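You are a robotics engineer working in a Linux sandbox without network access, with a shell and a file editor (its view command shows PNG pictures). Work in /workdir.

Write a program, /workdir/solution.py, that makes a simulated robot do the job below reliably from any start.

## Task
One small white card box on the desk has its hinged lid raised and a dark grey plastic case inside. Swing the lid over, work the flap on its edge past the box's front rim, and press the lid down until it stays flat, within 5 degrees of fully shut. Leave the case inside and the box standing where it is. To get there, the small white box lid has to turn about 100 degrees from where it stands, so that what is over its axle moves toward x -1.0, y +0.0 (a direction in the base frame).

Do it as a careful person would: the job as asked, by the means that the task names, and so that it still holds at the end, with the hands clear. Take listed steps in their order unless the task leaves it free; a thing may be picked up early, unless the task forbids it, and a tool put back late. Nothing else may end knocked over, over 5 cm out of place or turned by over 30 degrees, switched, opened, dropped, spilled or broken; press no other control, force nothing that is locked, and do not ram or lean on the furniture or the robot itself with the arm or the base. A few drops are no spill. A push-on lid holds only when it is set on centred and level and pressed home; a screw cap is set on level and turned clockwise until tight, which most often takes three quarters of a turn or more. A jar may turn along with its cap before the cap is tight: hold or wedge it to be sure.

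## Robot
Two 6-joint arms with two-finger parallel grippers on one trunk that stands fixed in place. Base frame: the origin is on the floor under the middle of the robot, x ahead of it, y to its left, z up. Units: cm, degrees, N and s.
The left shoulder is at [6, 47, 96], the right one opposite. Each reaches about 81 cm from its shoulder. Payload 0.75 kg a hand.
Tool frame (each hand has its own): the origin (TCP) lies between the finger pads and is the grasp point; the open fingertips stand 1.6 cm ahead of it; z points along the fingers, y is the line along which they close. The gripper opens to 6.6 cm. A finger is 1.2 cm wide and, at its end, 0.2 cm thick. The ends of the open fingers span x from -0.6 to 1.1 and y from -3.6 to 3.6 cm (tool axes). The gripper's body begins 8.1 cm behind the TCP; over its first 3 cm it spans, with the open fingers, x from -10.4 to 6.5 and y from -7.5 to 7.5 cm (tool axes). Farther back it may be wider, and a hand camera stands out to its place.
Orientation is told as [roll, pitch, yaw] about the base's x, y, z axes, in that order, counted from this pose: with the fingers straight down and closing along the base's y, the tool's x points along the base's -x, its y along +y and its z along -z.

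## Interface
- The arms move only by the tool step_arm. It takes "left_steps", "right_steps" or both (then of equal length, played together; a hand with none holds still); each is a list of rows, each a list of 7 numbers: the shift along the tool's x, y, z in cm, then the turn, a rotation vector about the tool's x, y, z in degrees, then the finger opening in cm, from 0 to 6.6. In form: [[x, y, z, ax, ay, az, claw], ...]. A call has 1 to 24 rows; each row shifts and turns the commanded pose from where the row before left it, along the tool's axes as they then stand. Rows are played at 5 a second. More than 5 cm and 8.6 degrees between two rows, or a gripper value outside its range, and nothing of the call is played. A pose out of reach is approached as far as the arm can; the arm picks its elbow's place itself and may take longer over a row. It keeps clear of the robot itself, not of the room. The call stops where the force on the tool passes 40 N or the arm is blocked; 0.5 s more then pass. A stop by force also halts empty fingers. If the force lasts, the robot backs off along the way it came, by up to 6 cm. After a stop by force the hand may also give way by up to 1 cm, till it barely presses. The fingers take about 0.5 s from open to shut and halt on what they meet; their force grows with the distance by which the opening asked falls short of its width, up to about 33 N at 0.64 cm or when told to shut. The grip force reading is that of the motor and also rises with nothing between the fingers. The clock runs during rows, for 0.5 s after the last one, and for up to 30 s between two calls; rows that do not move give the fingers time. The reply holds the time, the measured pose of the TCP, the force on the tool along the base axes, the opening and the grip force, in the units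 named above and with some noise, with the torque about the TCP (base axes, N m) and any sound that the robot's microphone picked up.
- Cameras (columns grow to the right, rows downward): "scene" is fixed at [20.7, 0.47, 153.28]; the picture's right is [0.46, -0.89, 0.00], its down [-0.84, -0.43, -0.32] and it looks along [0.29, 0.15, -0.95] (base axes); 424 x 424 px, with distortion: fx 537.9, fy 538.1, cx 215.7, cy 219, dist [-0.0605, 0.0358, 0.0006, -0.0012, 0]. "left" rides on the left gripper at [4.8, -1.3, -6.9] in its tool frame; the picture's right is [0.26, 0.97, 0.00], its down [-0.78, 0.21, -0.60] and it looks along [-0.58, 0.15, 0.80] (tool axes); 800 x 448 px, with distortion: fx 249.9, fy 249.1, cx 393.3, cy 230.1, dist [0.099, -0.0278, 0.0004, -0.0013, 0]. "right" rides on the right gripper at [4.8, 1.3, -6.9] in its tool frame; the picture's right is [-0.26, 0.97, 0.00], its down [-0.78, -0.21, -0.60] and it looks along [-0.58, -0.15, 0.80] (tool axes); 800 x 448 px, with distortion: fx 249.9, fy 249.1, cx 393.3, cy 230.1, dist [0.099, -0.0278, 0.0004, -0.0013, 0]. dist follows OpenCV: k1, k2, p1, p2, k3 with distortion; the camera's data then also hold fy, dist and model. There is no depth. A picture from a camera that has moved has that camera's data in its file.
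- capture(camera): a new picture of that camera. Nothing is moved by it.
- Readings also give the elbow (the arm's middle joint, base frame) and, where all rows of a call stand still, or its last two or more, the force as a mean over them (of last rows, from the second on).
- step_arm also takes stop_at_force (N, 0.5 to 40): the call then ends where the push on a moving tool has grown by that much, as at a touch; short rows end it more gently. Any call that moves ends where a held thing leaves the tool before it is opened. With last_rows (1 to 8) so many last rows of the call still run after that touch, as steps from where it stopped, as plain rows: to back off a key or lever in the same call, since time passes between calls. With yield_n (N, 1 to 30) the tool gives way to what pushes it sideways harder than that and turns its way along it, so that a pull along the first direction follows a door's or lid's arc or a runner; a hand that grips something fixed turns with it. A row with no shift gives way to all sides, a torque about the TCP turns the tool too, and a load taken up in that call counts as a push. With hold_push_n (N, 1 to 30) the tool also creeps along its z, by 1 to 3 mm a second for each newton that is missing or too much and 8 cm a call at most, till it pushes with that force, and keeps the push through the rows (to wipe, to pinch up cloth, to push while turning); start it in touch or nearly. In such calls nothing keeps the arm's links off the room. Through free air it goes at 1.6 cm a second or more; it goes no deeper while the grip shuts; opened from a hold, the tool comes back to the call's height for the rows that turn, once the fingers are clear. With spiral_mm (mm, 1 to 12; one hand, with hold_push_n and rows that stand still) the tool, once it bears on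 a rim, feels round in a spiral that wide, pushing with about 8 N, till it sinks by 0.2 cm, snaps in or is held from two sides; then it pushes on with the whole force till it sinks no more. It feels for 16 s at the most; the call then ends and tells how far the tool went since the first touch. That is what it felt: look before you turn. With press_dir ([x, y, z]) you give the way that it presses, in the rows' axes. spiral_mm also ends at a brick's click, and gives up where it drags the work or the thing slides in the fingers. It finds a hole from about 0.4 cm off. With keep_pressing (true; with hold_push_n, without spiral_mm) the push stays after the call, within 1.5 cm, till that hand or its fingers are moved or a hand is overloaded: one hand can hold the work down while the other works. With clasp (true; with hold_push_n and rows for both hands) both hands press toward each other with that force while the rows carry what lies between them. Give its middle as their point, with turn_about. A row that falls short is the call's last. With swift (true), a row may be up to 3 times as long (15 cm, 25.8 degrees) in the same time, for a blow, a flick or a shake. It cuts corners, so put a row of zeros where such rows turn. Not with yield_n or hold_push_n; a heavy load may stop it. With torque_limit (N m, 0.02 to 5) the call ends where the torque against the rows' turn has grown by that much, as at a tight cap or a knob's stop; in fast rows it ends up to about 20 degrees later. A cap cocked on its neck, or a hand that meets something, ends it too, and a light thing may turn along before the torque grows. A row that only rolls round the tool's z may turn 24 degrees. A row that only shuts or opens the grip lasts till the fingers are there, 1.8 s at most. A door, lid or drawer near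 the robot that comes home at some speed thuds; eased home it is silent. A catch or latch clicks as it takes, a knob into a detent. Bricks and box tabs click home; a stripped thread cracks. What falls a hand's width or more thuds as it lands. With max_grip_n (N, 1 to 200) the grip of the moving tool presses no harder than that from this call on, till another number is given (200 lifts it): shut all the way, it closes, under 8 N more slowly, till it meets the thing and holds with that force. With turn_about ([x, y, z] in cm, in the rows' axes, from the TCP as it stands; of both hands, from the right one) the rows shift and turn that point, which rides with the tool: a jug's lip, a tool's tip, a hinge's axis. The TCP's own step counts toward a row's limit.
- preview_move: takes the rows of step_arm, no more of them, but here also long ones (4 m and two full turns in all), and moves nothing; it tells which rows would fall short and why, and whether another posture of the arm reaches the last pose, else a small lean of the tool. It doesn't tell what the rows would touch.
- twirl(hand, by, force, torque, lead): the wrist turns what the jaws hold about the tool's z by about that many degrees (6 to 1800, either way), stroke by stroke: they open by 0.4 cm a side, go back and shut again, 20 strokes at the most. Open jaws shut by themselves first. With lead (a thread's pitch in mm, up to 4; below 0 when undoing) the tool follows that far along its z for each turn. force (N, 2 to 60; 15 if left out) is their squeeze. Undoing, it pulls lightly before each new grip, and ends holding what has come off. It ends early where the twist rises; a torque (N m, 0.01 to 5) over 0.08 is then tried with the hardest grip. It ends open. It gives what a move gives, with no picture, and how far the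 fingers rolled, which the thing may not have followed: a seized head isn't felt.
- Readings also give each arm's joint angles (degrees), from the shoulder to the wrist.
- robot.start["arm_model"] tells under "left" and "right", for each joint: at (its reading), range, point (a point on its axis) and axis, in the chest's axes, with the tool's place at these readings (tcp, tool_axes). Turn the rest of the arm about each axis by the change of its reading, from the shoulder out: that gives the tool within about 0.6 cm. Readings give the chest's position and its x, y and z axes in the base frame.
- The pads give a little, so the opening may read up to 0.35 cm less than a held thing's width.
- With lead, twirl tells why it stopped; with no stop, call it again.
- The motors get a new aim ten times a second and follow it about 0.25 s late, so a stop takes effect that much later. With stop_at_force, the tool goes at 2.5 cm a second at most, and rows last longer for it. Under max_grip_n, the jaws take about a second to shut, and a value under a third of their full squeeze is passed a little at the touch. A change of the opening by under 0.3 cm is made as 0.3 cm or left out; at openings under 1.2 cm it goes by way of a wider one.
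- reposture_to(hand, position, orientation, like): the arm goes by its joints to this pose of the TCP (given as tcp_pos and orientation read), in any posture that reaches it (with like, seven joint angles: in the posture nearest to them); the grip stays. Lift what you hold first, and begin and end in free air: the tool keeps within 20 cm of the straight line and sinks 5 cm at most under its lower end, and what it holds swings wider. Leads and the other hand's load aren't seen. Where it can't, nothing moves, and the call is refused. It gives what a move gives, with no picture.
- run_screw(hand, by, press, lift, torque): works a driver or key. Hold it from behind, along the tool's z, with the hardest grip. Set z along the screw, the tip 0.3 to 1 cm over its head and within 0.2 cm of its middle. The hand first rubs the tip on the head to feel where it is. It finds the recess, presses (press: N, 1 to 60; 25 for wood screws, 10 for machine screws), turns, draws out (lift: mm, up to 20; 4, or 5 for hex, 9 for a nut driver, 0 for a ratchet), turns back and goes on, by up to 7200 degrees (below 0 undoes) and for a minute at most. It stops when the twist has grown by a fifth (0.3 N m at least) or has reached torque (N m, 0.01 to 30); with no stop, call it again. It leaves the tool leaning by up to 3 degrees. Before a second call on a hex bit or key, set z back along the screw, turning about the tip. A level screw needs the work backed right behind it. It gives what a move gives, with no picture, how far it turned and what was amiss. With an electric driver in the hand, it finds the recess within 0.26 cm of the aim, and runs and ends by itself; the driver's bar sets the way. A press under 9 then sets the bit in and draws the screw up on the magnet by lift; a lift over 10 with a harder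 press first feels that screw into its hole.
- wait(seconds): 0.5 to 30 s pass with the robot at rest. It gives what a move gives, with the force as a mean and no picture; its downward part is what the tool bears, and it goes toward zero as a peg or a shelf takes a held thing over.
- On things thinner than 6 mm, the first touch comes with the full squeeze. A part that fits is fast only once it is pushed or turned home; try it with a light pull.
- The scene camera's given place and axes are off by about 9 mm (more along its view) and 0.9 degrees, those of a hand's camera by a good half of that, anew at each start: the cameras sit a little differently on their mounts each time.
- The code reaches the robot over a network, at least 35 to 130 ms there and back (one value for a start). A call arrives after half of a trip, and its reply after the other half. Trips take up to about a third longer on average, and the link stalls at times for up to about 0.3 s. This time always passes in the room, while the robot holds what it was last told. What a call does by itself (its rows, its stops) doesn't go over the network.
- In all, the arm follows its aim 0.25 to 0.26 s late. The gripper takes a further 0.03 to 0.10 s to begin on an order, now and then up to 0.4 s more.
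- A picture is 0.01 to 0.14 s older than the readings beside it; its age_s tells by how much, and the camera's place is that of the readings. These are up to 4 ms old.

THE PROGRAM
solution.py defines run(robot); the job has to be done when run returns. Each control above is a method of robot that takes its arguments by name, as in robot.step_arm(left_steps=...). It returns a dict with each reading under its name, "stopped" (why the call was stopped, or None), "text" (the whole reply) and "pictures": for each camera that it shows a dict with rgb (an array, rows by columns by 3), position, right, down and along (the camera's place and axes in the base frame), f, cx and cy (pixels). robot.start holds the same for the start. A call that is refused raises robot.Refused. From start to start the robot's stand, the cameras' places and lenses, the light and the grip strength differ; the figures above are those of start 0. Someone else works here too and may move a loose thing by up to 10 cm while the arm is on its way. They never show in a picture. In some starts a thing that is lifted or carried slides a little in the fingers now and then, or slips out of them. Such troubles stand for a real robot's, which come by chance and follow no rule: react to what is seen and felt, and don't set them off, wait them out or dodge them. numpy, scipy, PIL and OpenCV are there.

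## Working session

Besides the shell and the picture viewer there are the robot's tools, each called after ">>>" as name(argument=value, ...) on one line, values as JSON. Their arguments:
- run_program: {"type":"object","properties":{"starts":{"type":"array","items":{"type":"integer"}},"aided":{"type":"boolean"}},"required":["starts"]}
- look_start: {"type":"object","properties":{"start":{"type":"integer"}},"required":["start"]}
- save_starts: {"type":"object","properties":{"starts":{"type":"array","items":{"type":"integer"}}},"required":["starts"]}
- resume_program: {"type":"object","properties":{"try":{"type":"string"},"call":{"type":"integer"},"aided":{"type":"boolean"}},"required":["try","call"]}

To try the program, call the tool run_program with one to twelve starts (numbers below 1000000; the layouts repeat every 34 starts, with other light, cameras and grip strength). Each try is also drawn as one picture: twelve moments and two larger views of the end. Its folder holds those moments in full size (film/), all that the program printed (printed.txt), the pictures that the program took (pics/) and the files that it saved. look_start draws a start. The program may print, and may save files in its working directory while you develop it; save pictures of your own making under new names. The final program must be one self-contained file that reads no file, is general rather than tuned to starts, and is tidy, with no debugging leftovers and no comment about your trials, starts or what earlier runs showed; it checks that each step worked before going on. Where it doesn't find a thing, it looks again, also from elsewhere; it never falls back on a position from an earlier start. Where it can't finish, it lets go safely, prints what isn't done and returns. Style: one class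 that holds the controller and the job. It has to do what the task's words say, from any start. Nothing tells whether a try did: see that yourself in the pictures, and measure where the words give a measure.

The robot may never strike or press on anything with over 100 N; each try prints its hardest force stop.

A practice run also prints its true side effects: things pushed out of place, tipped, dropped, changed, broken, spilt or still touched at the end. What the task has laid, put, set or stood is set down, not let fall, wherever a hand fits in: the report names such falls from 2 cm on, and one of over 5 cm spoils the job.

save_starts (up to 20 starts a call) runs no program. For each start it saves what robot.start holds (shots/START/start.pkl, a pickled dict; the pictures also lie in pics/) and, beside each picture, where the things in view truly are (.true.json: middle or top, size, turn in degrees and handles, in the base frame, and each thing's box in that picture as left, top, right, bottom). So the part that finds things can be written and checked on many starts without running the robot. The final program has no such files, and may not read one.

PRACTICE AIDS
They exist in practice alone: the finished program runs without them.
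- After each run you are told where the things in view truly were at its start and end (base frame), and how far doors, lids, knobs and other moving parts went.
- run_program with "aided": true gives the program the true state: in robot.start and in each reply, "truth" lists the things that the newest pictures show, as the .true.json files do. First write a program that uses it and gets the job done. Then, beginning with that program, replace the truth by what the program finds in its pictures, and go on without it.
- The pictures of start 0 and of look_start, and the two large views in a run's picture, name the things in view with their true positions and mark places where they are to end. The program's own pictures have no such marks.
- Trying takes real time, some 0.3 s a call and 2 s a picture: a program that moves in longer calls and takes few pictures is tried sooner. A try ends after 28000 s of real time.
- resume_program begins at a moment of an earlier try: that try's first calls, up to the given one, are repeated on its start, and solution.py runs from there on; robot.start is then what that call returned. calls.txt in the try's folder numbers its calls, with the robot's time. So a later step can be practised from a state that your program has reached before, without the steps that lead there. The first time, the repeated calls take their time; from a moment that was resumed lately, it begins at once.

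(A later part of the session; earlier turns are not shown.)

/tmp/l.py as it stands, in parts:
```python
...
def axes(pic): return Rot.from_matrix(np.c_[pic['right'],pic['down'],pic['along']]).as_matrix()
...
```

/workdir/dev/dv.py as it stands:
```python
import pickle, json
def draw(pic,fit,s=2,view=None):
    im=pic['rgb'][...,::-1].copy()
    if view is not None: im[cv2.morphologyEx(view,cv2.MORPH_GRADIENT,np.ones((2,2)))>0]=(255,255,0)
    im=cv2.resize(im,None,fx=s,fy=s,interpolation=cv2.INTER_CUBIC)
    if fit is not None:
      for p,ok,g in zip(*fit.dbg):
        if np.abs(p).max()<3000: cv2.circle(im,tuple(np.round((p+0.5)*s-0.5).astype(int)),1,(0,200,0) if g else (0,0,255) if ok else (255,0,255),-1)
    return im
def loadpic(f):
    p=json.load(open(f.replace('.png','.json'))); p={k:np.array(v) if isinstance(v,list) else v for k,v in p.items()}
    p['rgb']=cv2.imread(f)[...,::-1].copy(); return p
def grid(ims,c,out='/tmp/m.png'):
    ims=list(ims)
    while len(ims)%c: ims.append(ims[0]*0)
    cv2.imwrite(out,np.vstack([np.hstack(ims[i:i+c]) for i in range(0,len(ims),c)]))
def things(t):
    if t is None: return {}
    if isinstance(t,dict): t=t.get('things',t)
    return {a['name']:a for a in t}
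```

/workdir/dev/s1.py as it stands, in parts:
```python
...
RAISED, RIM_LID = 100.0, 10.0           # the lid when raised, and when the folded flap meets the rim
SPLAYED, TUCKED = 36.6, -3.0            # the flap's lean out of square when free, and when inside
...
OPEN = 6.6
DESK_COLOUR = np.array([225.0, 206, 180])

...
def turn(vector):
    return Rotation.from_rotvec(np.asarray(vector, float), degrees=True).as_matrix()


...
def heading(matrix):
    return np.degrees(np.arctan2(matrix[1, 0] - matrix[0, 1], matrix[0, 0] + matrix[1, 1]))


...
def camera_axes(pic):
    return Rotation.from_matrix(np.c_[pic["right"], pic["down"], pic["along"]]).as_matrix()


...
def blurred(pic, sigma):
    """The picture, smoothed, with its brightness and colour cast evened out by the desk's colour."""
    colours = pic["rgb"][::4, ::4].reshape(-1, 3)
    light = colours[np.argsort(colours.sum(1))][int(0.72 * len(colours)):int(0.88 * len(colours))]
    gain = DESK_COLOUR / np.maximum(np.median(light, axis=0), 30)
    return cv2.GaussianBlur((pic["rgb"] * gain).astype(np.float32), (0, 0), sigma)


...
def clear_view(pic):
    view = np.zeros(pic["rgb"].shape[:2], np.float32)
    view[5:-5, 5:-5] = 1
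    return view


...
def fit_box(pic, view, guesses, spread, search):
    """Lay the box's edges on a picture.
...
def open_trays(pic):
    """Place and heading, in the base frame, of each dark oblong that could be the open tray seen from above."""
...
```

```bash
cd /workdir; cat > dev/t2.py <<'EOF'
import sys,glob,os
exec(open(os.environ.get('S1','/workdir/dev/s1.py')).read()); exec(open('/workdir/dev/dv.py').read())
import time
ims=[]
for n in map(int,sys.argv[1:]):
    st=pickle.load(open(f'/workdir/shots/{n}/start.pkl','rb')); T=things(json.load(open(f'/workdir/shots/{n}/pics/000_scene.true.json')))
    c=np.array(T['small white box']['centre'])-[0,0,1.25]
    pic=st['pictures']['scene']; t=time.time()
    tr=open_trays(pic)
    if not tr: print(n,'NO TRAY')
    for place,yaw in tr:
        frame = turn([0, 0, yaw])
        fit = SimpleNamespace(eye=(pic["position"] - place) @ frame, axes=frame.T @ camera_axes(pic))
        for _ in range(2):
            fit = fit_box(pic, clear_view(pic), [(fit.eye, fit.axes, RAISED, SPLAYED)],[2, 2, 4, 1, 1, 5, 8, 1], 8)
        f=fit
        Q=camera_axes(pic)@f.axes.T; o=pic['position']-Q@f.eye
        print(n,(place-c).round(1),round(yaw),'->',(o-c).round(1),round(heading(Q),1),round(f.lid),f.hits,f.shown,round(f.hits.sum()/max(200,f.shown.sum()),2),round(time.time()-t,2))
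        if np.linalg.norm((o-c)[:2])<5:
            m=np.median(f.dbg[0],0); im=draw(pic,f,4); x,y=(np.clip(m,50,370)*4).astype(int); ims.append(im[y-200:y+200,x-200:x+200])
if ims: grid(ims[:12],min(4,len(ims)))
EOF
python3 dev/t2.py $(seq 0 33)
```

```text
0 [-13.6   1.  -11.4] -90 -> [-14.3   2.2 -11.9] -89.5 100 [16. 24.  0.] [145.  78.  41.] 0.15 0.18
0 [ 0.4  0.2 -1.2] 0 -> [-0.4  0.1  1.2] 0.9 100 [163.  81.   0.] [188.  97.   0.] 0.86 0.32
1 [ 3.9  2.  -4.6] 0 -> [ 2.2  1.2 -0.8] -0.1 101 [174.  87.   0.] [188.  97.   0.] 0.92 0.17
1 [0.9 0.6 1.3] 0 -> [ 2.2  1.2 -0.8] -0.1 101 [174.  86.   0.] [188.  97.   0.] 0.91 0.35
2 [-0.5 -0.8 -0.1] 2 -> [-0.8 -0.8  1.5] 0.9 100 [130.  95.   0.] [160.  97.   0.] 0.88 0.18
3 [ 0.3  1.1 -5.9] 0 -> [-1.4  0.7 -1.6] 0.6 100 [180.  94.   0.] [188.  97.   0.] 0.96 0.19
4 [0.5 0.6 1. ] 0 -> [0.3 0.5 1.6] 1.7 101 [145.  89.   0.] [160.  97.   0.] 0.91 0.2
5 [ 2.6 -0.3 -7.1] -1 -> [ 0.5 -1.2 -1.8] -0.2 101 [182.  89.   0.] [188.  97.   0.] 0.95 0.18
6 [ 0.8  1.1 -2.5] 1 -> [ 0.   0.9 -0.1] 0.9 100 [181.  87.   0.] [188.  97.   0.] 0.94 0.19
7 [0.3 0.4 1.1] 1 -> [ 0.5  0.5 -1.8] 1.0 98 [158.  97.   0.] [160.  97.   0.] 0.99 0.19
8 [-0.7  0.7 -1. ] -3 -> [-0.7  0.7 -0.8] 0.6 102 [165.  91.   0.] [188.  97.   0.] 0.9 0.17
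9 [ 1.6 -0.4 -5.7] -2 -> [ 0.8 -0.3 -3.2] -0.7 101 [153.  96.   0.] [188.  97.   0.] 0.87 0.18
10 [ 0.6  0.6 -1.9] 0 -> [ 0.6  0.6 -1. ] 0.1 100 [158.  88.   0.] [188.  97.   0.] 0.86 0.2
11 [-0.5 -1.1 -0. ] -2 -> [-0.5 -1.1  0.4] -1.5 100 [179.  90.   0.] [188.  97.   0.] 0.94 0.18
12 [ 1.6 -2.6 -6.3] 0 -> [ 1.5 -2.4 -3.3] 1.0 97 [92. 41.  3.] [188.  91.   5.] 0.48 0.2
13 [ 1.2 -1.1 -3. ] 0 -> [ 0.5 -0.9 -0.6] 0.1 100 [158.  97.   0.] [188.  97.   0.] 0.89 0.19
14 [ 0.9 -0.3 -2.2] 0 -> [ 0.4 -0.1  0. ] 0.6 100 [158.  80.   0.] [188.  97.   0.] 0.84 0.2
15 [ 0.5  0.4 -0.8] -2 -> [0.3 0.5 0.3] -0.8 101 [151.  95.   0.] [160.  97.   0.] 0.96 0.17
16 [ 1.8 -0.1 -5.6] 0 -> [-0.1  0.6  0.1] 1.0 101 [157.  97.   0.] [188.  97.   0.] 0.89 0.19
17 [ 1.8 -0.3 -2.1] 2 -> [ 1.2 -0.1  0.1] 1.1 101 [158.  97.   0.] [188.  97.   0.] 0.89 0.21
18 [ 0.9  0.7 -0.9] -1 -> [0.5 0.7 0.8] 0.6 100 [140.  92.   0.] [188.  97.   0.] 0.81 0.2
19 [-0.5  0.2  3.9] 0 -> [-0.3  0.4  0.6] 0.4 98 [158.  97.   0.] [160.  97.   0.] 0.99 0.23
20 [ 2.5 -0.4 -6.1] 1 -> [ 0.2 -0.2  0.9] 0.3 100 [128.  86.   0.] [160.  97.   0.] 0.83 0.19
20 [-0.6 -0.   2.5] 0 -> [ 0.1 -0.2  1. ] 0.3 100 [129.  86.   0.] [160.  97.   0.] 0.84 0.36
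21 [ 3.2 -0.8 -6.8] 0 -> [ 0.2 -0.1  0.6] 0.1 101 [158.  97.   0.] [188.  97.   0.] 0.89 0.2
21 [-0.1  0.   0.4] 0 -> [ 0.2 -0.1  0.6] 0.1 101 [158.  97.   0.] [188.  97.   0.] 0.89 0.38
22 [0.1 1.1 0.6] 1 -> [0.2 1.1 0.6] 1.0 99 [158.  97.   0.] [188.  97.   0.] 0.89 0.2
23 [ 2.2  0.9 -7.9] -1 -> [-0.3  0.7  0.4] 0.1 101 [153.  90.   0.] [160.  97.   0.] 0.95 0.19
24 [ 2.9  1.9 -3.1] 1 -> [1.7 0.9 0.2] 0.4 100 [162.  78.   1.] [188.  96.   2.] 0.84 0.21
25 [-0.2  1.5 -3.3] 0 -> [-0.4  1.5 -2.3] 0.4 101 [141.  85.   0.] [160.  97.   0.] 0.88 0.2
26 [-0.8  1.1  2.1] -1 -> [-0.1  1.5  0.3] 0.1 101 [183.  82.   0.] [188.  97.   0.] 0.93 0.2
27 [ 0.2 -0.5  0.6] 1 -> [ 0.2 -0.6  1.5] 0.2 100 [130.  95.   0.] [160.  97.   0.] 0.88 0.19
28 [ 1.3  0.3 -3.1] 1 -> [ 0.6  0.1 -0.7] 0.2 94 [181.  95.   0.] [188.  97.   0.] 0.97 0.2
29 [ 0.5 -0.4 -1.6] -1 -> [ 0.5 -0.4 -0.9] -0.2 100 [158.  91.   0.] [188.  97.   0.] 0.87 0.21
30 [-1.4 -0.5  0.3] 0 -> [-1.2 -0.5  0.3] 0.6 101 [152.  82.   0.] [160.  97.   0.] 0.91 0.19
31 [ 0.3 -0.8 -1.5] 0 -> [-0.6 -0.8  0.8] 0.3 100 [154.  70.   0.] [160.  97.   0.] 0.87 0.2
32 [-1.   0.  -0.7] 0 -> [-0.9 -0.  -0.4] 0.5 100 [158.  90.   0.] [188.  97.   0.] 0.87 0.2
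33 [ 1.5  2.  -1.2] 0 -> [0.8 2.  0.9] 0.9 100 [130.  96.   0.] [160.  97.   0.] 0.88 0.18
```

View /workdir/runs/020_start12/pics/001_scene.png

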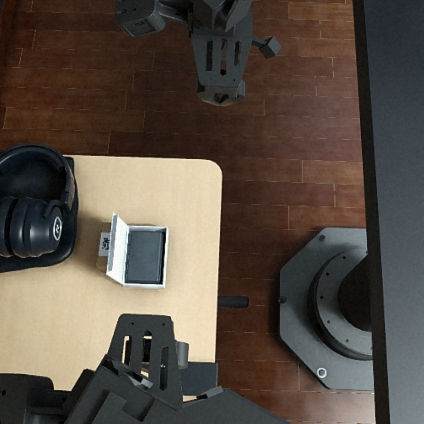

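```bash
cd /workdir; cat > /tmp/g.py <<'EOF'
import pickle,numpy as np
for n in range(34):
    st=pickle.load(open(f'/workdir/shots/{n}/start.pkl','rb'))
    o=[]
    for cam in ('scene','left','right'):
        c=st['pictures'][cam]['rgb'][::4,::4].reshape(-1,3)
        s=c[np.argsort(c.sum(1))]
        o.append(' '.join(str(np.median(s[int(a*len(c)):int(b*len(c))],axis=0).astype(int)) for a,b in ((.72,.88),(.9,.96))))
    p=st['pictures']['scene']
    print(n,' | '.join(o),np.round(p['position'],0),np.round(p['along'],2))
EOF
python3 /tmp/g.py; python3 dev/t2.py 12 18 20 31 14 24 9 0 >/dev/null
```

```text
0 [197 179 151] [229 210 182] | [241 206 168] [255 223 181] | [168 170 165] [237 222 196] [ 21.   0. 153.] [ 0.29  0.15 -0.95]
1 [202 182 158] [226 203 178] | [225 211 179] [245 226 192] | [159 143 125] [201 172 142] [ 12. -21. 150.] [ 0.42  0.24 -0.88]
2 [197 185 163] [230 218 195] | [234 217 191] [245 237 200] | [196 195 190] [255 252 225] [ 18.   5. 154.] [ 0.29 -0.05 -0.96]
3 [196 183 162] [237 223 201] | [192 178 157] [217 212 188] | [173 174 170] [246 240 218] [ 13.  -2. 151.] [ 0.44  0.08 -0.89]
4 [205 187 159] [239 220 191] | [235 217 190] [251 233 204] | [190 180 167] [246 222 194] [ 21.  -4. 154.] [ 0.23 -0.01 -0.97]
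5 [182 163 137] [224 202 172] | [200 189 161] [225 206 174] | [198 198 189] [255 247 214] [ 13. -13. 151.] [ 0.38  0.19 -0.9 ]
6 [193 176 148] [235 218 188] | [229 213 176] [253 243 188] | [142 141 134] [191 175 151] [ 22.  -1. 153.] [ 0.27  0.16 -0.95]
7 [189 178 165] [221 209 186] | [191 175 151] [202 186 161] | [199 191 171] [245 226 199] [ 40.  -6. 155.] [-0.09  0.06 -0.99]
8 [193 176 151] [254 244 220] | [241 227 203] [254 248 214] | [181 177 172] [248 223 195] [ 20.  12. 153.] [ 0.26 -0.16 -0.95]
9 [188 171 142] [217 199 170] | [207 197 171] [242 233 192] | [156 156 151] [229 210 183] [ 16.  12. 151.] [ 0.41 -0.03 -0.91]
10 [196 181 155] [249 234 209] | [234 228 198] [255 254 225] | [174 179 180] [240 227 205] [ 20.   6. 153.] [ 0.25 -0.16 -0.95]
11 [205 181 152] [222 197 166] | [190 176 149] [199 185 156] | [189 183 173] [255 237 203] [  9.  -6. 150.] [ 0.41  0.19 -0.89]
12 [123 125 125] [224 207 174] | [225 197 161] [254 227 176] | [167 161 148] [232 210 178] [ 39.  27. 154.] [ 0.01 -0.33 -0.94]
13 [218 195 163] [255 240 203] | [205 186 148] [225 206 157] | [192 187 170] [249 226 188] [ 13.   9. 151.] [ 0.38 -0.19 -0.91]
14 [162 149 127] [224 209 183] | [208 197 174] [226 215 182] | [185 187 167] [214 206 181] [ 15.  16. 151.] [ 0.36 -0.22 -0.91]
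15 [191 167 137] [238 210 176] | [249 231 193] [255 243 207] | [161 153 137] [197 182 158] [ 12.  -5. 152.] [ 0.38 -0.03 -0.93]
16 [151 147 132] [213 207 185] | [255 237 199] [255 255 213] | [159 156 143] [201 190 169] [ -1.  17. 185.] [ 0.38 -0.14 -0.91]
17 [205 182 147] [237 209 170] | [214 196 164] [227 208 175] | [179 168 151] [227 205 181] [ 12.  12. 152.] [ 0.39 -0.22 -0.89]
18 [154 145 125] [191 181 160] | [233 217 190] [253 237 198] | [208 202 186] [255 255 217] [ 19.   7. 154.] [ 0.26 -0.09 -0.96]
19 [200 191 169] [219 210 184] | [219 204 174] [233 217 186] | [178 177 168] [250 229 197] [ 38.  -8. 156.] [-0.06  0.09 -0.99]
20 [198 182 156] [240 222 194] | [252 236 204] [255 254 228] | [219 208 183] [252 233 204] [ 20.   5. 154.] [ 0.24 -0.03 -0.97]
21 [202 187 160] [240 224 196] | [234 219 188] [235 232 196] | [202 192 172] [238 218 191] [ 13.   5. 152.] [ 0.36 -0.11 -0.93]
22 [197 170 138] [248 214 175] | [183 171 149] [208 189 159] | [175 157 137] [255 227 180] [ 32.   8. 155.] [ 0.04 -0.14 -0.99]
23 [154 141 119] [210 197 171] | [253 225 186] [255 244 194] | [156 150 137] [203 181 153] [ 22.  -6. 158.] [ 0.2  -0.02 -0.98]
24 [185 169 137] [218 200 166] | [184 177 155] [201 195 173] | [156 159 158] [228 214 189] [ 17. -20. 152.] [ 0.29  0.33 -0.9 ]
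25 [197 177 150] [236 213 185] | [249 229 200] [255 252 212] | [248 228 193] [255 243 205] [ 19.  -2. 154.] [ 0.26  0.01 -0.97]
26 [211 190 149] [227 205 166] | [192 175 143] [215 197 152] | [157 154 141] [217 198 165] [ 19. -14. 155.] [ 0.28  0.28 -0.92]
27 [185 174 146] [211 200 172] | [179 172 149] [203 194 158] | [179 167 146] [198 184 160] [  8.   5. 150.] [ 0.44 -0.03 -0.9 ]
28 [163 150 136] [214 203 177] | [174 167 146] [187 178 154] | [175 176 176] [233 217 193] [ 24.  -4. 155.] [ 0.17  0.09 -0.98]
29 [177 164 141] [209 198 173] | [195 177 149] [208 192 157] | [148 145 134] [188 174 151] [ 16.  10. 153.] [ 0.33 -0.1  -0.94]
30 [171 160 137] [234 221 194] | [212 205 181] [233 226 188] | [161 159 154] [240 219 192] [ 13.  -2. 152.] [ 0.36 -0.01 -0.93]
31 [227 213 180] [255 254 222] | [255 255 226] [255 255 245] | [199 204 193] [241 235 209] [ 10.  -3. 151.] [ 0.41  0.03 -0.91]
32 [163 155 134] [215 209 187] | [223 203 174] [247 228 186] | [184 182 161] [219 205 180] [ 19.  13. 153.] [ 0.26 -0.22 -0.94]
33 [185 173 146] [239 230 203] | [255 255 232] [255 255 250] | [211 208 197] [255 255 227] [ 10.   3. 151.] [ 0.42 -0.05 -0.91]
```

View /tmp/m.png

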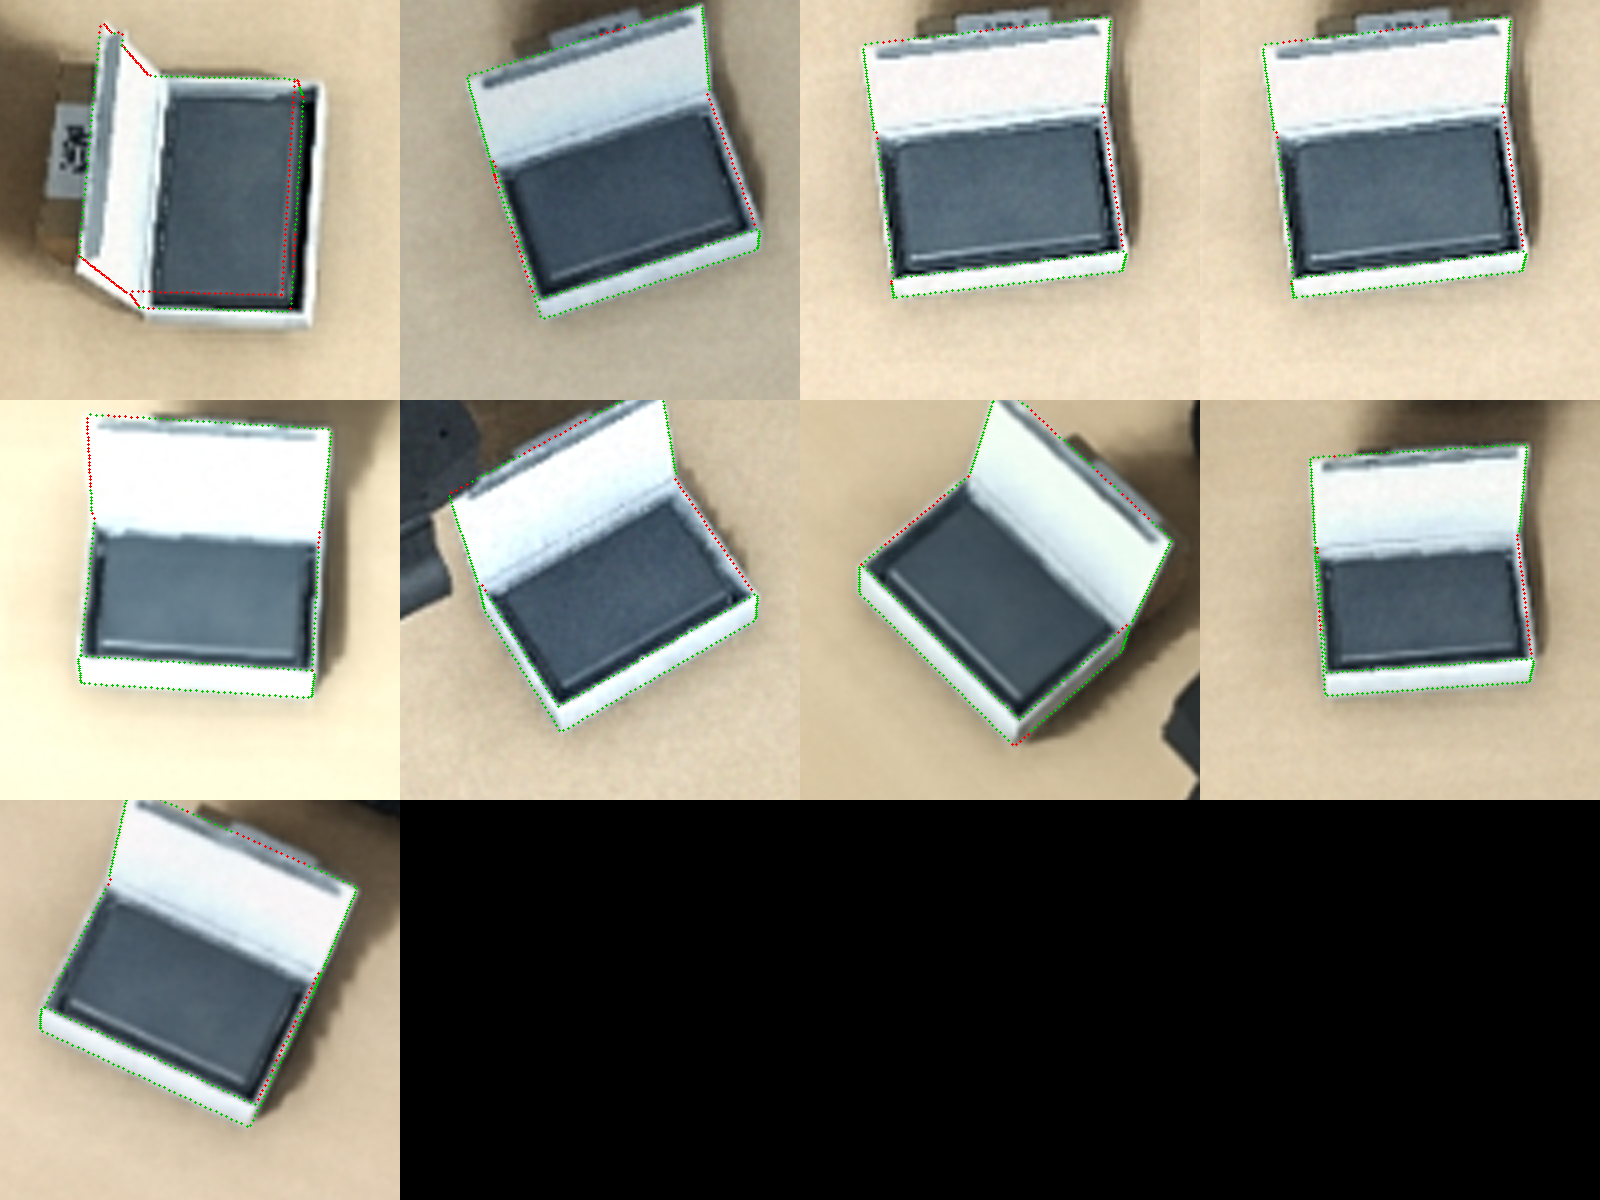

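```bash
cd /workdir; cat dev/rp2.py; cat > /tmp/g.py <<'EOF'
import pickle,numpy as np,glob
np.set_printoptions(precision=2,suppress=True,linewidth=200)
def cool(c): return (c[...,2]-c[...,0])/(c[...,2]+c[...,0]+20)
def old(rgb):
    c=rgb[::4,::4].reshape(-1,3); s=c[np.argsort(c.sum(1))]; return np.median(s[int(.72*len(c)):int(.88*len(c))],axis=0)
def new(rgb):
    c=rgb[::4,::4].reshape(-1,3).astype(float); b=c.sum(1)
    return np.median(c[b>0.8*np.percentile(b,92)],axis=0)
for r in ['019_start8','019_start9','019_start10','018_start6','020_start13','017_start4']:
    D={}
    for f in sorted(glob.glob(f'runs/{r}/fit_*.pkl')):
        a=pickle.load(open(f,'rb')); D.setdefault(a[6],[]).append(np.r_[old(a[0]['rgb']),new(a[0]['rgb'])])
    for k,v in D.items():
        v=np.array(v); print(r,k,len(v),np.median(v,0),v.std(0),np.abs(v[:,:3]-v[:,3:]).max(0))
for n in range(34):
    st=pickle.load(open(f'/workdir/shots/{n}/start.pkl','rb'))
    print(n,*[new(st['pictures'][c]['rgb']) for c in ('scene','left','right')])
EOF
python3 /tmp/g.py
```

```text
import pickle,glob,sys,os
from multiprocessing import Pool
exec(open(os.environ.get('S1','/workdir/dev/s1.py')).read()); exec(open('/workdir/dev/dv.py').read())
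cv2.setNumThreads(1)
np.set_printoptions(precision=2,suppress=True,linewidth=220)
def one(f):
    pic,view,g,sp,se,T,cam,stage=pickle.load(open(f,'rb'))[:8]; view=view.astype(np.float32)
    r=fit_box(pic,view,g,sp,se)
    return f,cam,stage,se,r.lid,r.splay,T.get('small white box lid',{}).get('now',np.nan),-T.get('small white box tuck flap',{}).get('now',np.nan),r.hits,r.shown,r.eye
if __name__=='__main__':
    fs=sorted(sum([glob.glob(a+'/fit_*.pkl') for a in sys.argv[1:]],[]))
    R=Pool(os.cpu_count()).map(one,fs); pickle.dump(R,open('/tmp/rp2.pkl','wb'))
    for key in sorted({(r[1],r[2]) for r in R}):
        S=[r for r in R if (r[1],r[2])==key and r[3]<50]
        if not S: continue
        el=np.array([r[4]-r[6] for r in S]); es=np.array([r[5]-r[7] for r in S]); sh=np.array([r[8][0]/max(r[9][0],1) for r in S]); al=np.array([r[8].sum()/max(r[9].sum(),1) for r in S])
        print('%-6s %-12s n=%3d lid err %5.2f ± %.2f max %.1f | splay %5.1f ± %.1f max %.0f | tray share mean %.2f min %.2f all min %.2f  minhits %d'%(*key,len(S),np.nanmean(el),np.nanstd(el),np.nanmax(abs(el)),np.nanmean(es),np.nanstd(es),np.nanmax(abs(es)),sh.mean(),sh.min(),al.min(),min(r[8][0] for r in S)),S[int(np.nanargmax(abs(el)))][0][5:-4],S[int(sh.argmin())][0][5:-4])
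019_start8 right 29 [201. 184. 166. 237. 217. 192.] [19.59 17.66 14.25 10.93 10.5   8.34] [65. 63. 43.]
019_start8 left 14 [196.  196.  188.  232.  226.  209.5] [9.3  8.08 5.12 6.46 4.78 4.25] [36. 34. 24.]
019_start9 right 29 [197. 183. 166. 226. 210. 186.] [10.75  9.64  9.52 10.37  9.32  8.48] [43. 37. 29.]
019_start9 left 14 [158. 159. 148. 199. 194. 172.] [14.07 11.1   7.87  6.42  5.49  4.42] [45. 39. 25.]
019_start10 right 31 [169. 163. 154. 218. 209. 190.] [25.48 24.06 20.89 11.28 10.98 10.34] [81. 71. 54.]
019_start10 left 16 [215.5 215.5 202.5 250.5 241.  223. ] [16.39 13.6  11.26  7.09  7.04  8.21] [42. 36. 25.]
018_start6 right 37 [166. 157. 144. 197. 186. 165.] [14.44 13.35 10.32 10.8   9.49  7.7 ] [46. 48. 35.]
018_start6 left 13 [165. 162. 142. 189. 184. 157.] [ 6.64  9.09 12.23  6.49  7.53  6.42] [43. 47. 41.]
020_start13 right 84 [191.  173.5 146.  221.5 207.  175.5] [17.87 15.75 13.57 13.43 11.83  9.44] [69. 61. 44.]
020_start13 left 59 [173. 165. 142. 206. 190. 157.] [7.54 5.76 3.86 6.76 6.56 3.42] [41. 35. 21.]
017_start4 right 25 [197. 179. 163. 234. 213. 187.] [13.37 16.06 13.6  10.92 10.85  9.17] [53. 61. 47.]
017_start4 left 9 [211. 198. 177. 210. 198. 181.] [10.03  7.56  5.95  7.51  7.38  6.51] [7. 8. 6.]
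0 [221. 202. 173.] [250. 214. 176.] [234. 220. 196.]
1 [219. 197. 173.] [238. 221. 189.] [197. 169. 141.]
2 [225. 214. 191.] [237. 220. 194.] [253. 248. 223.]
3 [223. 213. 192.] [202. 191. 171.] [245. 236. 217.]
4 [234. 215. 186.] [241. 224. 197.] [241. 218. 192.]
5 [219. 199. 169.] [217. 200. 171.] [248. 241. 211.]
6 [226. 209. 179.] [231. 216. 178.] [187. 173. 150.]
7 [213. 202. 180.] [195. 180. 156.] [237. 220. 197.]
8 [253. 241. 218.] [244. 230. 206.] [245. 221. 194.]
9 [206. 191. 161.] [214. 204. 177.] [225. 207. 181.]
10 [245. 230. 205.] [254. 248. 220.] [236. 224. 204.]
11 [216. 192. 161.] [193. 179. 152.] [254. 234. 202.]
12 [220. 202. 171.] [227. 201. 164.] [227. 205. 178.]
13 [254. 236. 200.] [205. 186. 149.] [243. 222. 187.]
14 [220. 206. 181.] [210. 200. 176.] [211. 204. 180.]
15 [233. 206. 172.] [249. 231. 196.] [191. 178. 157.]
16 [206. 203. 183.] [254. 236. 198.] [195. 186. 168.]
17 [230. 204. 166.] [218. 199. 168.] [217. 198. 180.]
18 [187. 178. 157.] [234. 219. 192.] [254. 253. 214.]
19 [212. 203. 178.] [223. 210. 180.] [241. 226. 195.]
20 [234. 217. 189.] [252. 238. 207.] [246. 229. 201.]
21 [234. 219. 191.] [231. 219. 188.] [230. 212. 188.]
22 [240. 207. 168.] [199. 181. 156.] [254. 223. 179.]
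23 [206. 194. 168.] [253. 226. 187.] [193. 174. 153.]
24 [214. 197. 163.] [190. 185. 163.] [226. 212. 189.]
25 [232. 210. 182.] [248. 230. 201.] [254. 239. 202.]
26 [219. 199. 160.] [193. 176. 143.] [214. 196. 164.]
27 [206. 195. 167.] [181. 173. 151.] [193. 180. 157.]
28 [210. 198. 172.] [181. 172. 151.] [225. 212. 190.]
29 [205. 194. 169.] [200. 182. 153.] [185. 172. 150.]
30 [230. 219. 192.] [211. 205. 181.] [235. 216. 194.]
31 [255. 251. 218.] [255. 254. 228.] [237. 232. 207.]
32 [211. 205. 183.] [227. 207. 178.] [214. 203. 178.]
33 [236. 226. 200.] [255. 254. 234.] [254. 251. 221.]
```

```bash
cd /workdir; cp dev/s1.py dev/s1_c.py; python3 - <<'EOF'
s=open('dev/s1.py').read()
old='''    colours = pic["rgb"][::4, ::4].reshape(-1, 3)
    light = colours[np.argsort(colours.sum(1))][int(0.72 * len(colours)):int(0.88 * len(colours))]
'''
new='''    colours = pic["rgb"][::4, ::4].reshape(-1, 3)
    light = colours[colours.sum(1) >= 0.8 * np.percentile(colours.sum(1), 92)]
'''
assert old in s
s=s.replace(old,new)
open('/tmp/s1_n1.py','w').write(s)
open('/tmp/s1_n2.py','w').write(s.replace('[225.0, 206, 180]','[250.0, 230, 198]'))
open('/tmp/s1_n3.py','w').write(s.replace('[225.0, 206, 180]','[250.0, 226, 190]'))
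EOF
for v in dev/s1.py /tmp/s1_n1.py /tmp/s1_n2.py /tmp/s1_n3.py; do echo $v; S1=$v python3 dev/rp2.py runs/019_* runs/018_start[67] runs/017_start[45] runs/020_start1[13] 2>/dev/null | cut -c1-140; done
```

```text
dev/s1.py
left   back_box     n= 17 lid err  0.55 ± 0.53 max 1.6 | splay   3.4 ± 13.3 max 39 | tray share mean 0.89 min 0.64 all min 0.61  minhits 37 
left   survey       n= 80 lid err  0.13 ± 0.57 max 2.7 | splay  -2.3 ± 22.3 max 57 | tray share mean 0.86 min 0.34 all min 0.69  minhits 20 
left   swing_lid    n=  9 lid err  0.81 ± 0.53 max 1.6 | splay  -1.4 ± 1.8 max 5 | tray share mean 0.94 min 0.78 all min 0.79  minhits 109 0
left   take_posts   n= 15 lid err -0.62 ± 1.97 max 4.1 | splay  -1.0 ± 4.6 max 10 | tray share mean 0.78 min 0.49 all min 0.62  minhits 72 0
right  back_box     n= 17 lid err  0.40 ± 0.21 max 0.7 | splay   0.6 ± 1.8 max 3 | tray share mean 0.98 min 0.94 all min 0.94  minhits 76 02
right  press_lid    n= 25 lid err  0.43 ± 0.55 max 1.2 | splay  -2.0 ± 2.1 max 5 | tray share mean 0.99 min 0.96 all min 0.89  minhits 23 01
right  survey       n= 87 lid err  0.32 ± 0.76 max 3.6 | splay  -7.5 ± 14.9 max 57 | tray share mean 0.93 min 0.13 all min 0.37  minhits 15 
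right  swing_lid    n= 24 lid err  0.18 ± 1.27 max 3.9 | splay  -0.8 ± 2.8 max 8 | tray share mean 0.93 min 0.56 all min 0.59  minhits 71 02
right  take_posts   n= 15 lid err  0.03 ± 1.88 max 6.2 | splay   0.7 ± 3.7 max 10 | tray share mean 0.89 min 0.19 all min 0.53  minhits 27 0
right  tuck_flap    n=109 lid err  0.55 ± 2.48 max 14.8 | splay   1.3 ± 10.9 max 38 | tray share mean 0.94 min 0.49 all min 0.51  minhits 25
/tmp/s1_n1.py
left   back_box     n= 17 lid err  0.53 ± 0.53 max 1.6 | splay   3.5 ± 13.2 max 39 | tray share mean 0.89 min 0.63 all min 0.61  minhits 36 
left   survey       n= 80 lid err  0.17 ± 0.53 max 2.7 | splay  -2.3 ± 22.3 max 57 | tray share mean 0.90 min 0.42 all min 0.70  minhits 30 
left   swing_lid    n=  9 lid err  0.82 ± 0.50 max 1.6 | splay  -1.4 ± 1.8 max 5 | tray share mean 0.95 min 0.84 all min 0.84  minhits 115 0
left   take_posts   n= 15 lid err -0.78 ± 1.97 max 4.4 | splay  -1.4 ± 4.5 max 10 | tray share mean 0.84 min 0.49 all min 0.62  minhits 72 0
right  back_box     n= 17 lid err  0.38 ± 0.20 max 0.7 | splay   0.6 ± 1.8 max 3 | tray share mean 0.97 min 0.94 all min 0.92  minhits 77 02
right  press_lid    n= 25 lid err  0.46 ± 0.51 max 1.3 | splay  -2.0 ± 2.1 max 5 | tray share mean 0.99 min 0.94 all min 0.88  minhits 23 01
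right  survey       n= 87 lid err  0.34 ± 0.93 max 5.6 | splay  -7.5 ± 14.9 max 57 | tray share mean 0.92 min 0.14 all min 0.37  minhits 17 
right  swing_lid    n= 24 lid err  0.27 ± 1.23 max 4.0 | splay  -1.3 ± 3.1 max 9 | tray share mean 0.90 min 0.50 all min 0.55  minhits 64 02
right  take_posts   n= 15 lid err -0.01 ± 1.89 max 6.2 | splay   0.7 ± 3.6 max 10 | tray share mean 0.88 min 0.18 all min 0.52  minhits 26 0
right  tuck_flap    n=109 lid err  0.58 ± 2.49 max 14.8 | splay   1.4 ± 10.9 max 38 | tray share mean 0.94 min 0.53 all min 0.50  minhits 25
/tmp/s1_n2.py
left   back_box     n= 17 lid err  0.55 ± 0.52 max 1.6 | splay   3.4 ± 13.3 max 39 | tray share mean 0.88 min 0.66 all min 0.62  minhits 36 
left   survey       n= 80 lid err  0.17 ± 0.53 max 2.7 | splay  -2.3 ± 22.3 max 57 | tray share mean 0.89 min 0.42 all min 0.70  minhits 29 
left   swing_lid    n=  9 lid err  0.83 ± 0.50 max 1.6 | splay  -1.4 ± 1.8 max 5 | tray share mean 0.95 min 0.84 all min 0.84  minhits 115 0
left   take_posts   n= 15 lid err -0.44 ± 1.95 max 4.1 | splay  -1.1 ± 4.5 max 10 | tray share mean 0.82 min 0.49 all min 0.62  minhits 72 0
right  back_box     n= 17 lid err  0.39 ± 0.21 max 0.7 | splay   0.6 ± 1.8 max 3 | tray share mean 0.98 min 0.95 all min 0.94  minhits 77 02
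right  press_lid    n= 25 lid err  0.41 ± 0.55 max 1.2 | splay  -2.0 ± 2.1 max 5 | tray share mean 0.99 min 0.96 all min 0.89  minhits 23 01
right  survey       n= 87 lid err  0.35 ± 0.91 max 5.7 | splay  -7.5 ± 14.9 max 57 | tray share mean 0.93 min 0.14 all min 0.37  minhits 17 
right  swing_lid    n= 24 lid err  0.16 ± 1.23 max 4.0 | splay  -0.8 ± 2.9 max 9 | tray share mean 0.92 min 0.53 all min 0.55  minhits 67 02
right  take_posts   n= 15 lid err -0.06 ± 1.95 max 6.2 | splay   0.7 ± 3.7 max 10 | tray share mean 0.88 min 0.18 all min 0.52  minhits 25 0
right  tuck_flap    n=109 lid err  0.59 ± 2.49 max 14.8 | splay   1.6 ± 11.1 max 38 | tray share mean 0.94 min 0.53 all min 0.50  minhits 25
/tmp/s1_n3.py
left   back_box     n= 17 lid err  0.54 ± 0.52 max 1.6 | splay   3.5 ± 13.2 max 39 | tray share mean 0.86 min 0.63 all min 0.62  minhits 36 
left   survey       n= 80 lid err  0.14 ± 0.53 max 2.7 | splay  -2.3 ± 22.3 max 57 | tray share mean 0.85 min 0.32 all min 0.69  minhits 18 
left   swing_lid    n=  9 lid err  0.82 ± 0.49 max 1.6 | splay  -1.4 ± 1.8 max 5 | tray share mean 0.95 min 0.84 all min 0.84  minhits 115 0
left   take_posts   n= 15 lid err -0.64 ± 1.97 max 4.0 | splay  -1.0 ± 4.6 max 10 | tray share mean 0.77 min 0.48 all min 0.62  minhits 71 0
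right  back_box     n= 17 lid err  0.39 ± 0.20 max 0.7 | splay   0.6 ± 1.8 max 3 | tray share mean 0.98 min 0.95 all min 0.93  minhits 77 02
right  press_lid    n= 25 lid err  0.45 ± 0.52 max 1.3 | splay  -2.0 ± 2.1 max 5 | tray share mean 0.99 min 0.96 all min 0.89  minhits 23 01
right  survey       n= 87 lid err  0.34 ± 0.90 max 5.4 | splay  -7.5 ± 14.9 max 57 | tray share mean 0.93 min 0.13 all min 0.37  minhits 16 
right  swing_lid    n= 24 lid err  0.17 ± 1.23 max 4.0 | splay  -0.8 ± 2.9 max 9 | tray share mean 0.91 min 0.51 all min 0.55  minhits 65 02
right  take_posts   n= 15 lid err -0.06 ± 1.95 max 6.2 | splay   0.7 ± 3.7 max 10 | tray share mean 0.88 min 0.18 all min 0.52  minhits 25 0
right  tuck_flap    n=109 lid err  0.58 ± 2.48 max 14.8 | splay   1.7 ± 10.6 max 38 | tray share mean 0.94 min 0.49 all min 0.50  minhits 25
```

```bash
cd /workdir; cp /tmp/s1_n2.py dev/s1.py; python3 dev/t2.py $(seq 0 33) | awk '{print $1, $(NF-1)}' | tr '\n' ';'
```

```text
0 0.15;0 0.86;1 0.92;1 0.91;2 0.85;3 0.95;4 0.91;5 0.95;5 0.95;6 0.94;7 0.99;8 0.89;9 0.87;10 0.86;11 0.94;12 0.94;13 0.89;14 0.84;14 0.84;15 0.96;16 0.89;17 0.89;17 0.89;18 0.8;18 0.82;19 0.99;20 0.83;21 0.89;22 0.89;23 0.93;23 0.95;24 0.84;25 0.88;26 0.93;27 0.88;28 0.95;29 0.87;29 0.87;30 0.91;31 0.93;32 0.87;33 0.88;
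```

>>> save_starts(starts=[34,35,36,37,38,39,40,41,42,43,44,45,46,47,48,49,50,51,52,53])

```text
shots/34: start.pkl, pics/000_scene.true.json, pics/000_right.true.json, pics/000_left.true.json
shots/35: start.pkl, pics/000_scene.true.json, pics/000_right.true.json, pics/000_left.true.json
shots/36: start.pkl, pics/000_scene.true.json, pics/000_right.true.json, pics/000_left.true.json
shots/37: start.pkl, pics/000_scene.true.json, pics/000_right.true.json, pics/000_left.true.json
shots/38: start.pkl, pics/000_scene.true.json, pics/000_right.true.json, pics/000_left.true.json
shots/39: start.pkl, pics/000_scene.true.json, pics/000_right.true.json, pics/000_left.true.json
shots/40: start.pkl, pics/000_scene.true.json, pics/000_right.true.json, pics/000_left.true.json
shots/41: start.pkl, pics/000_scene.true.json, pics/000_right.true.json, pics/000_left.true.json
shots/42: start.pkl, pics/000_scene.true.json, pics/000_right.true.json, pics/000_left.true.json
shots/43: start.pkl, pics/000_scene.true.json, pics/000_right.true.json, pics/000_left.true.json
shots/44: start.pkl, pics/000_scene.true.json, pics/000_right.true.json, pics/000_left.true.json
shots/45: start.pkl, pics/000_scene.true.json, pics/000_right.true.json, pics/000_left.true.json
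shots/46: start.pkl, pics/000_scene.true.json, pics/000_right.true.json, pics/000_left.true.json
shots/47: start.pkl, pics/000_scene.true.json, pics/000_right.true.json, pics/000_left.true.json
shots/48: start.pkl, pics/000_scene.true.json, pics/000_right.true.json, pics/000_left.true.json
shots/49: start.pkl, pics/000_scene.true.json, pics/000_right.true.json, pics/000_left.true.json
shots/50: start.pkl, pics/000_scene.true.json, pics/000_right.true.json, pics/000_left.true.json
shots/51: start.pkl, pics/000_scene.true.json, pics/000_right.true.json, pics/000_left.true.json
shots/52: start.pkl, pics/000_scene.true.json, pics/000_right.true.json, pics/000_left.true.json
shots/53: start.pkl, pics/000_scene.true.json, pics/000_right.true.json, pics/000_left.true.json
```

>>> save_starts(starts=[54,55,56,57,58,59,60,61,62,63,64,65,66,67,68,69,70,71,72,73])

```text
shots/54: start.pkl, pics/000_scene.true.json, pics/000_right.true.json, pics/000_left.true.json
shots/55: start.pkl, pics/000_scene.true.json, pics/000_right.true.json, pics/000_left.true.json
shots/56: start.pkl, pics/000_scene.true.json, pics/000_right.true.json, pics/000_left.true.json
shots/57: start.pkl, pics/000_scene.true.json, pics/000_right.true.json, pics/000_left.true.json
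shots/58: start.pkl, pics/000_scene.true.json, pics/000_right.true.json, pics/000_left.true.json
shots/59: start.pkl, pics/000_scene.true.json, pics/000_right.true.json, pics/000_left.true.json
shots/60: start.pkl, pics/000_scene.true.json, pics/000_right.true.json, pics/000_left.true.json
shots/61: start.pkl, pics/000_scene.true.json, pics/000_right.true.json, pics/000_left.true.json
shots/62: start.pkl, pics/000_scene.true.json, pics/000_right.true.json, pics/000_left.true.json
shots/63: start.pkl, pics/000_scene.true.json, pics/000_right.true.json, pics/000_left.true.json
shots/64: start.pkl, pics/000_scene.true.json, pics/000_right.true.json, pics/000_left.true.json
shots/65: start.pkl, pics/000_scene.true.json, pics/000_right.true.json, pics/000_left.true.json
shots/66: start.pkl, pics/000_scene.true.json, pics/000_right.true.json, pics/000_left.true.json
shots/67: start.pkl, pics/000_scene.true.json, pics/000_right.true.json, pics/000_left.true.json
shots/68: start.pkl, pics/000_scene.true.json, pics/000_right.true.json, pics/000_left.true.json
shots/69: start.pkl, pics/000_scene.true.json, pics/000_right.true.json, pics/000_left.true.json
shots/70: start.pkl, pics/000_scene.true.json, pics/000_right.true.json, pics/000_left.true.json
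shots/71: start.pkl, pics/000_scene.true.json, pics/000_right.true.json, pics/000_left.true.json
shots/72: start.pkl, pics/000_scene.true.json, pics/000_right.true.json, pics/000_left.true.json
shots/73: start.pkl, pics/000_scene.true.json, pics/000_right.true.json, pics/000_left.true.json
```

>>> save_starts(starts=[74,75,76,77,78,79,80,81,82,83,84,85,86,87,88,89,90,91,92,93])

```text
shots/74: start.pkl, pics/000_scene.true.json, pics/000_right.true.json, pics/000_left.true.json
shots/75: start.pkl, pics/000_scene.true.json, pics/000_right.true.json, pics/000_left.true.json
shots/76: start.pkl, pics/000_scene.true.json, pics/000_right.true.json, pics/000_left.true.json
shots/77: start.pkl, pics/000_scene.true.json, pics/000_right.true.json, pics/000_left.true.json
shots/78: start.pkl, pics/000_scene.true.json, pics/000_right.true.json, pics/000_left.true.json
shots/79: start.pkl, pics/000_scene.true.json, pics/000_right.true.json, pics/000_left.true.json
shots/80: start.pkl, pics/000_scene.true.json, pics/000_right.true.json, pics/000_left.true.json
shots/81: start.pkl, pics/000_scene.true.json, pics/000_right.true.json, pics/000_left.true.json
shots/82: start.pkl, pics/000_scene.true.json, pics/000_right.true.json, pics/000_left.true.json
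shots/83: start.pkl, pics/000_scene.true.json, pics/000_right.true.json, pics/000_left.true.json
shots/84: start.pkl, pics/000_scene.true.json, pics/000_right.true.json, pics/000_left.true.json
shots/85: start.pkl, pics/000_scene.true.json, pics/000_right.true.json, pics/000_left.true.json
shots/86: start.pkl, pics/000_scene.true.json, pics/000_right.true.json, pics/000_left.true.json
shots/87: start.pkl, pics/000_scene.true.json, pics/000_right.true.json, pics/000_left.true.json
shots/88: start.pkl, pics/000_scene.true.json, pics/000_right.true.json, pics/000_left.true.json
shots/89: start.pkl, pics/000_scene.true.json, pics/000_right.true.json, pics/000_left.true.json
shots/90: start.pkl, pics/000_scene.true.json, pics/000_right.true.json, pics/000_left.true.json
shots/91: start.pkl, pics/000_scene.true.json, pics/000_right.true.json, pics/000_left.true.json
shots/92: start.pkl, pics/000_scene.true.json, pics/000_right.true.json, pics/000_left.true.json
shots/93: start.pkl, pics/000_scene.true.json, pics/000_right.true.json, pics/000_left.true.json
```

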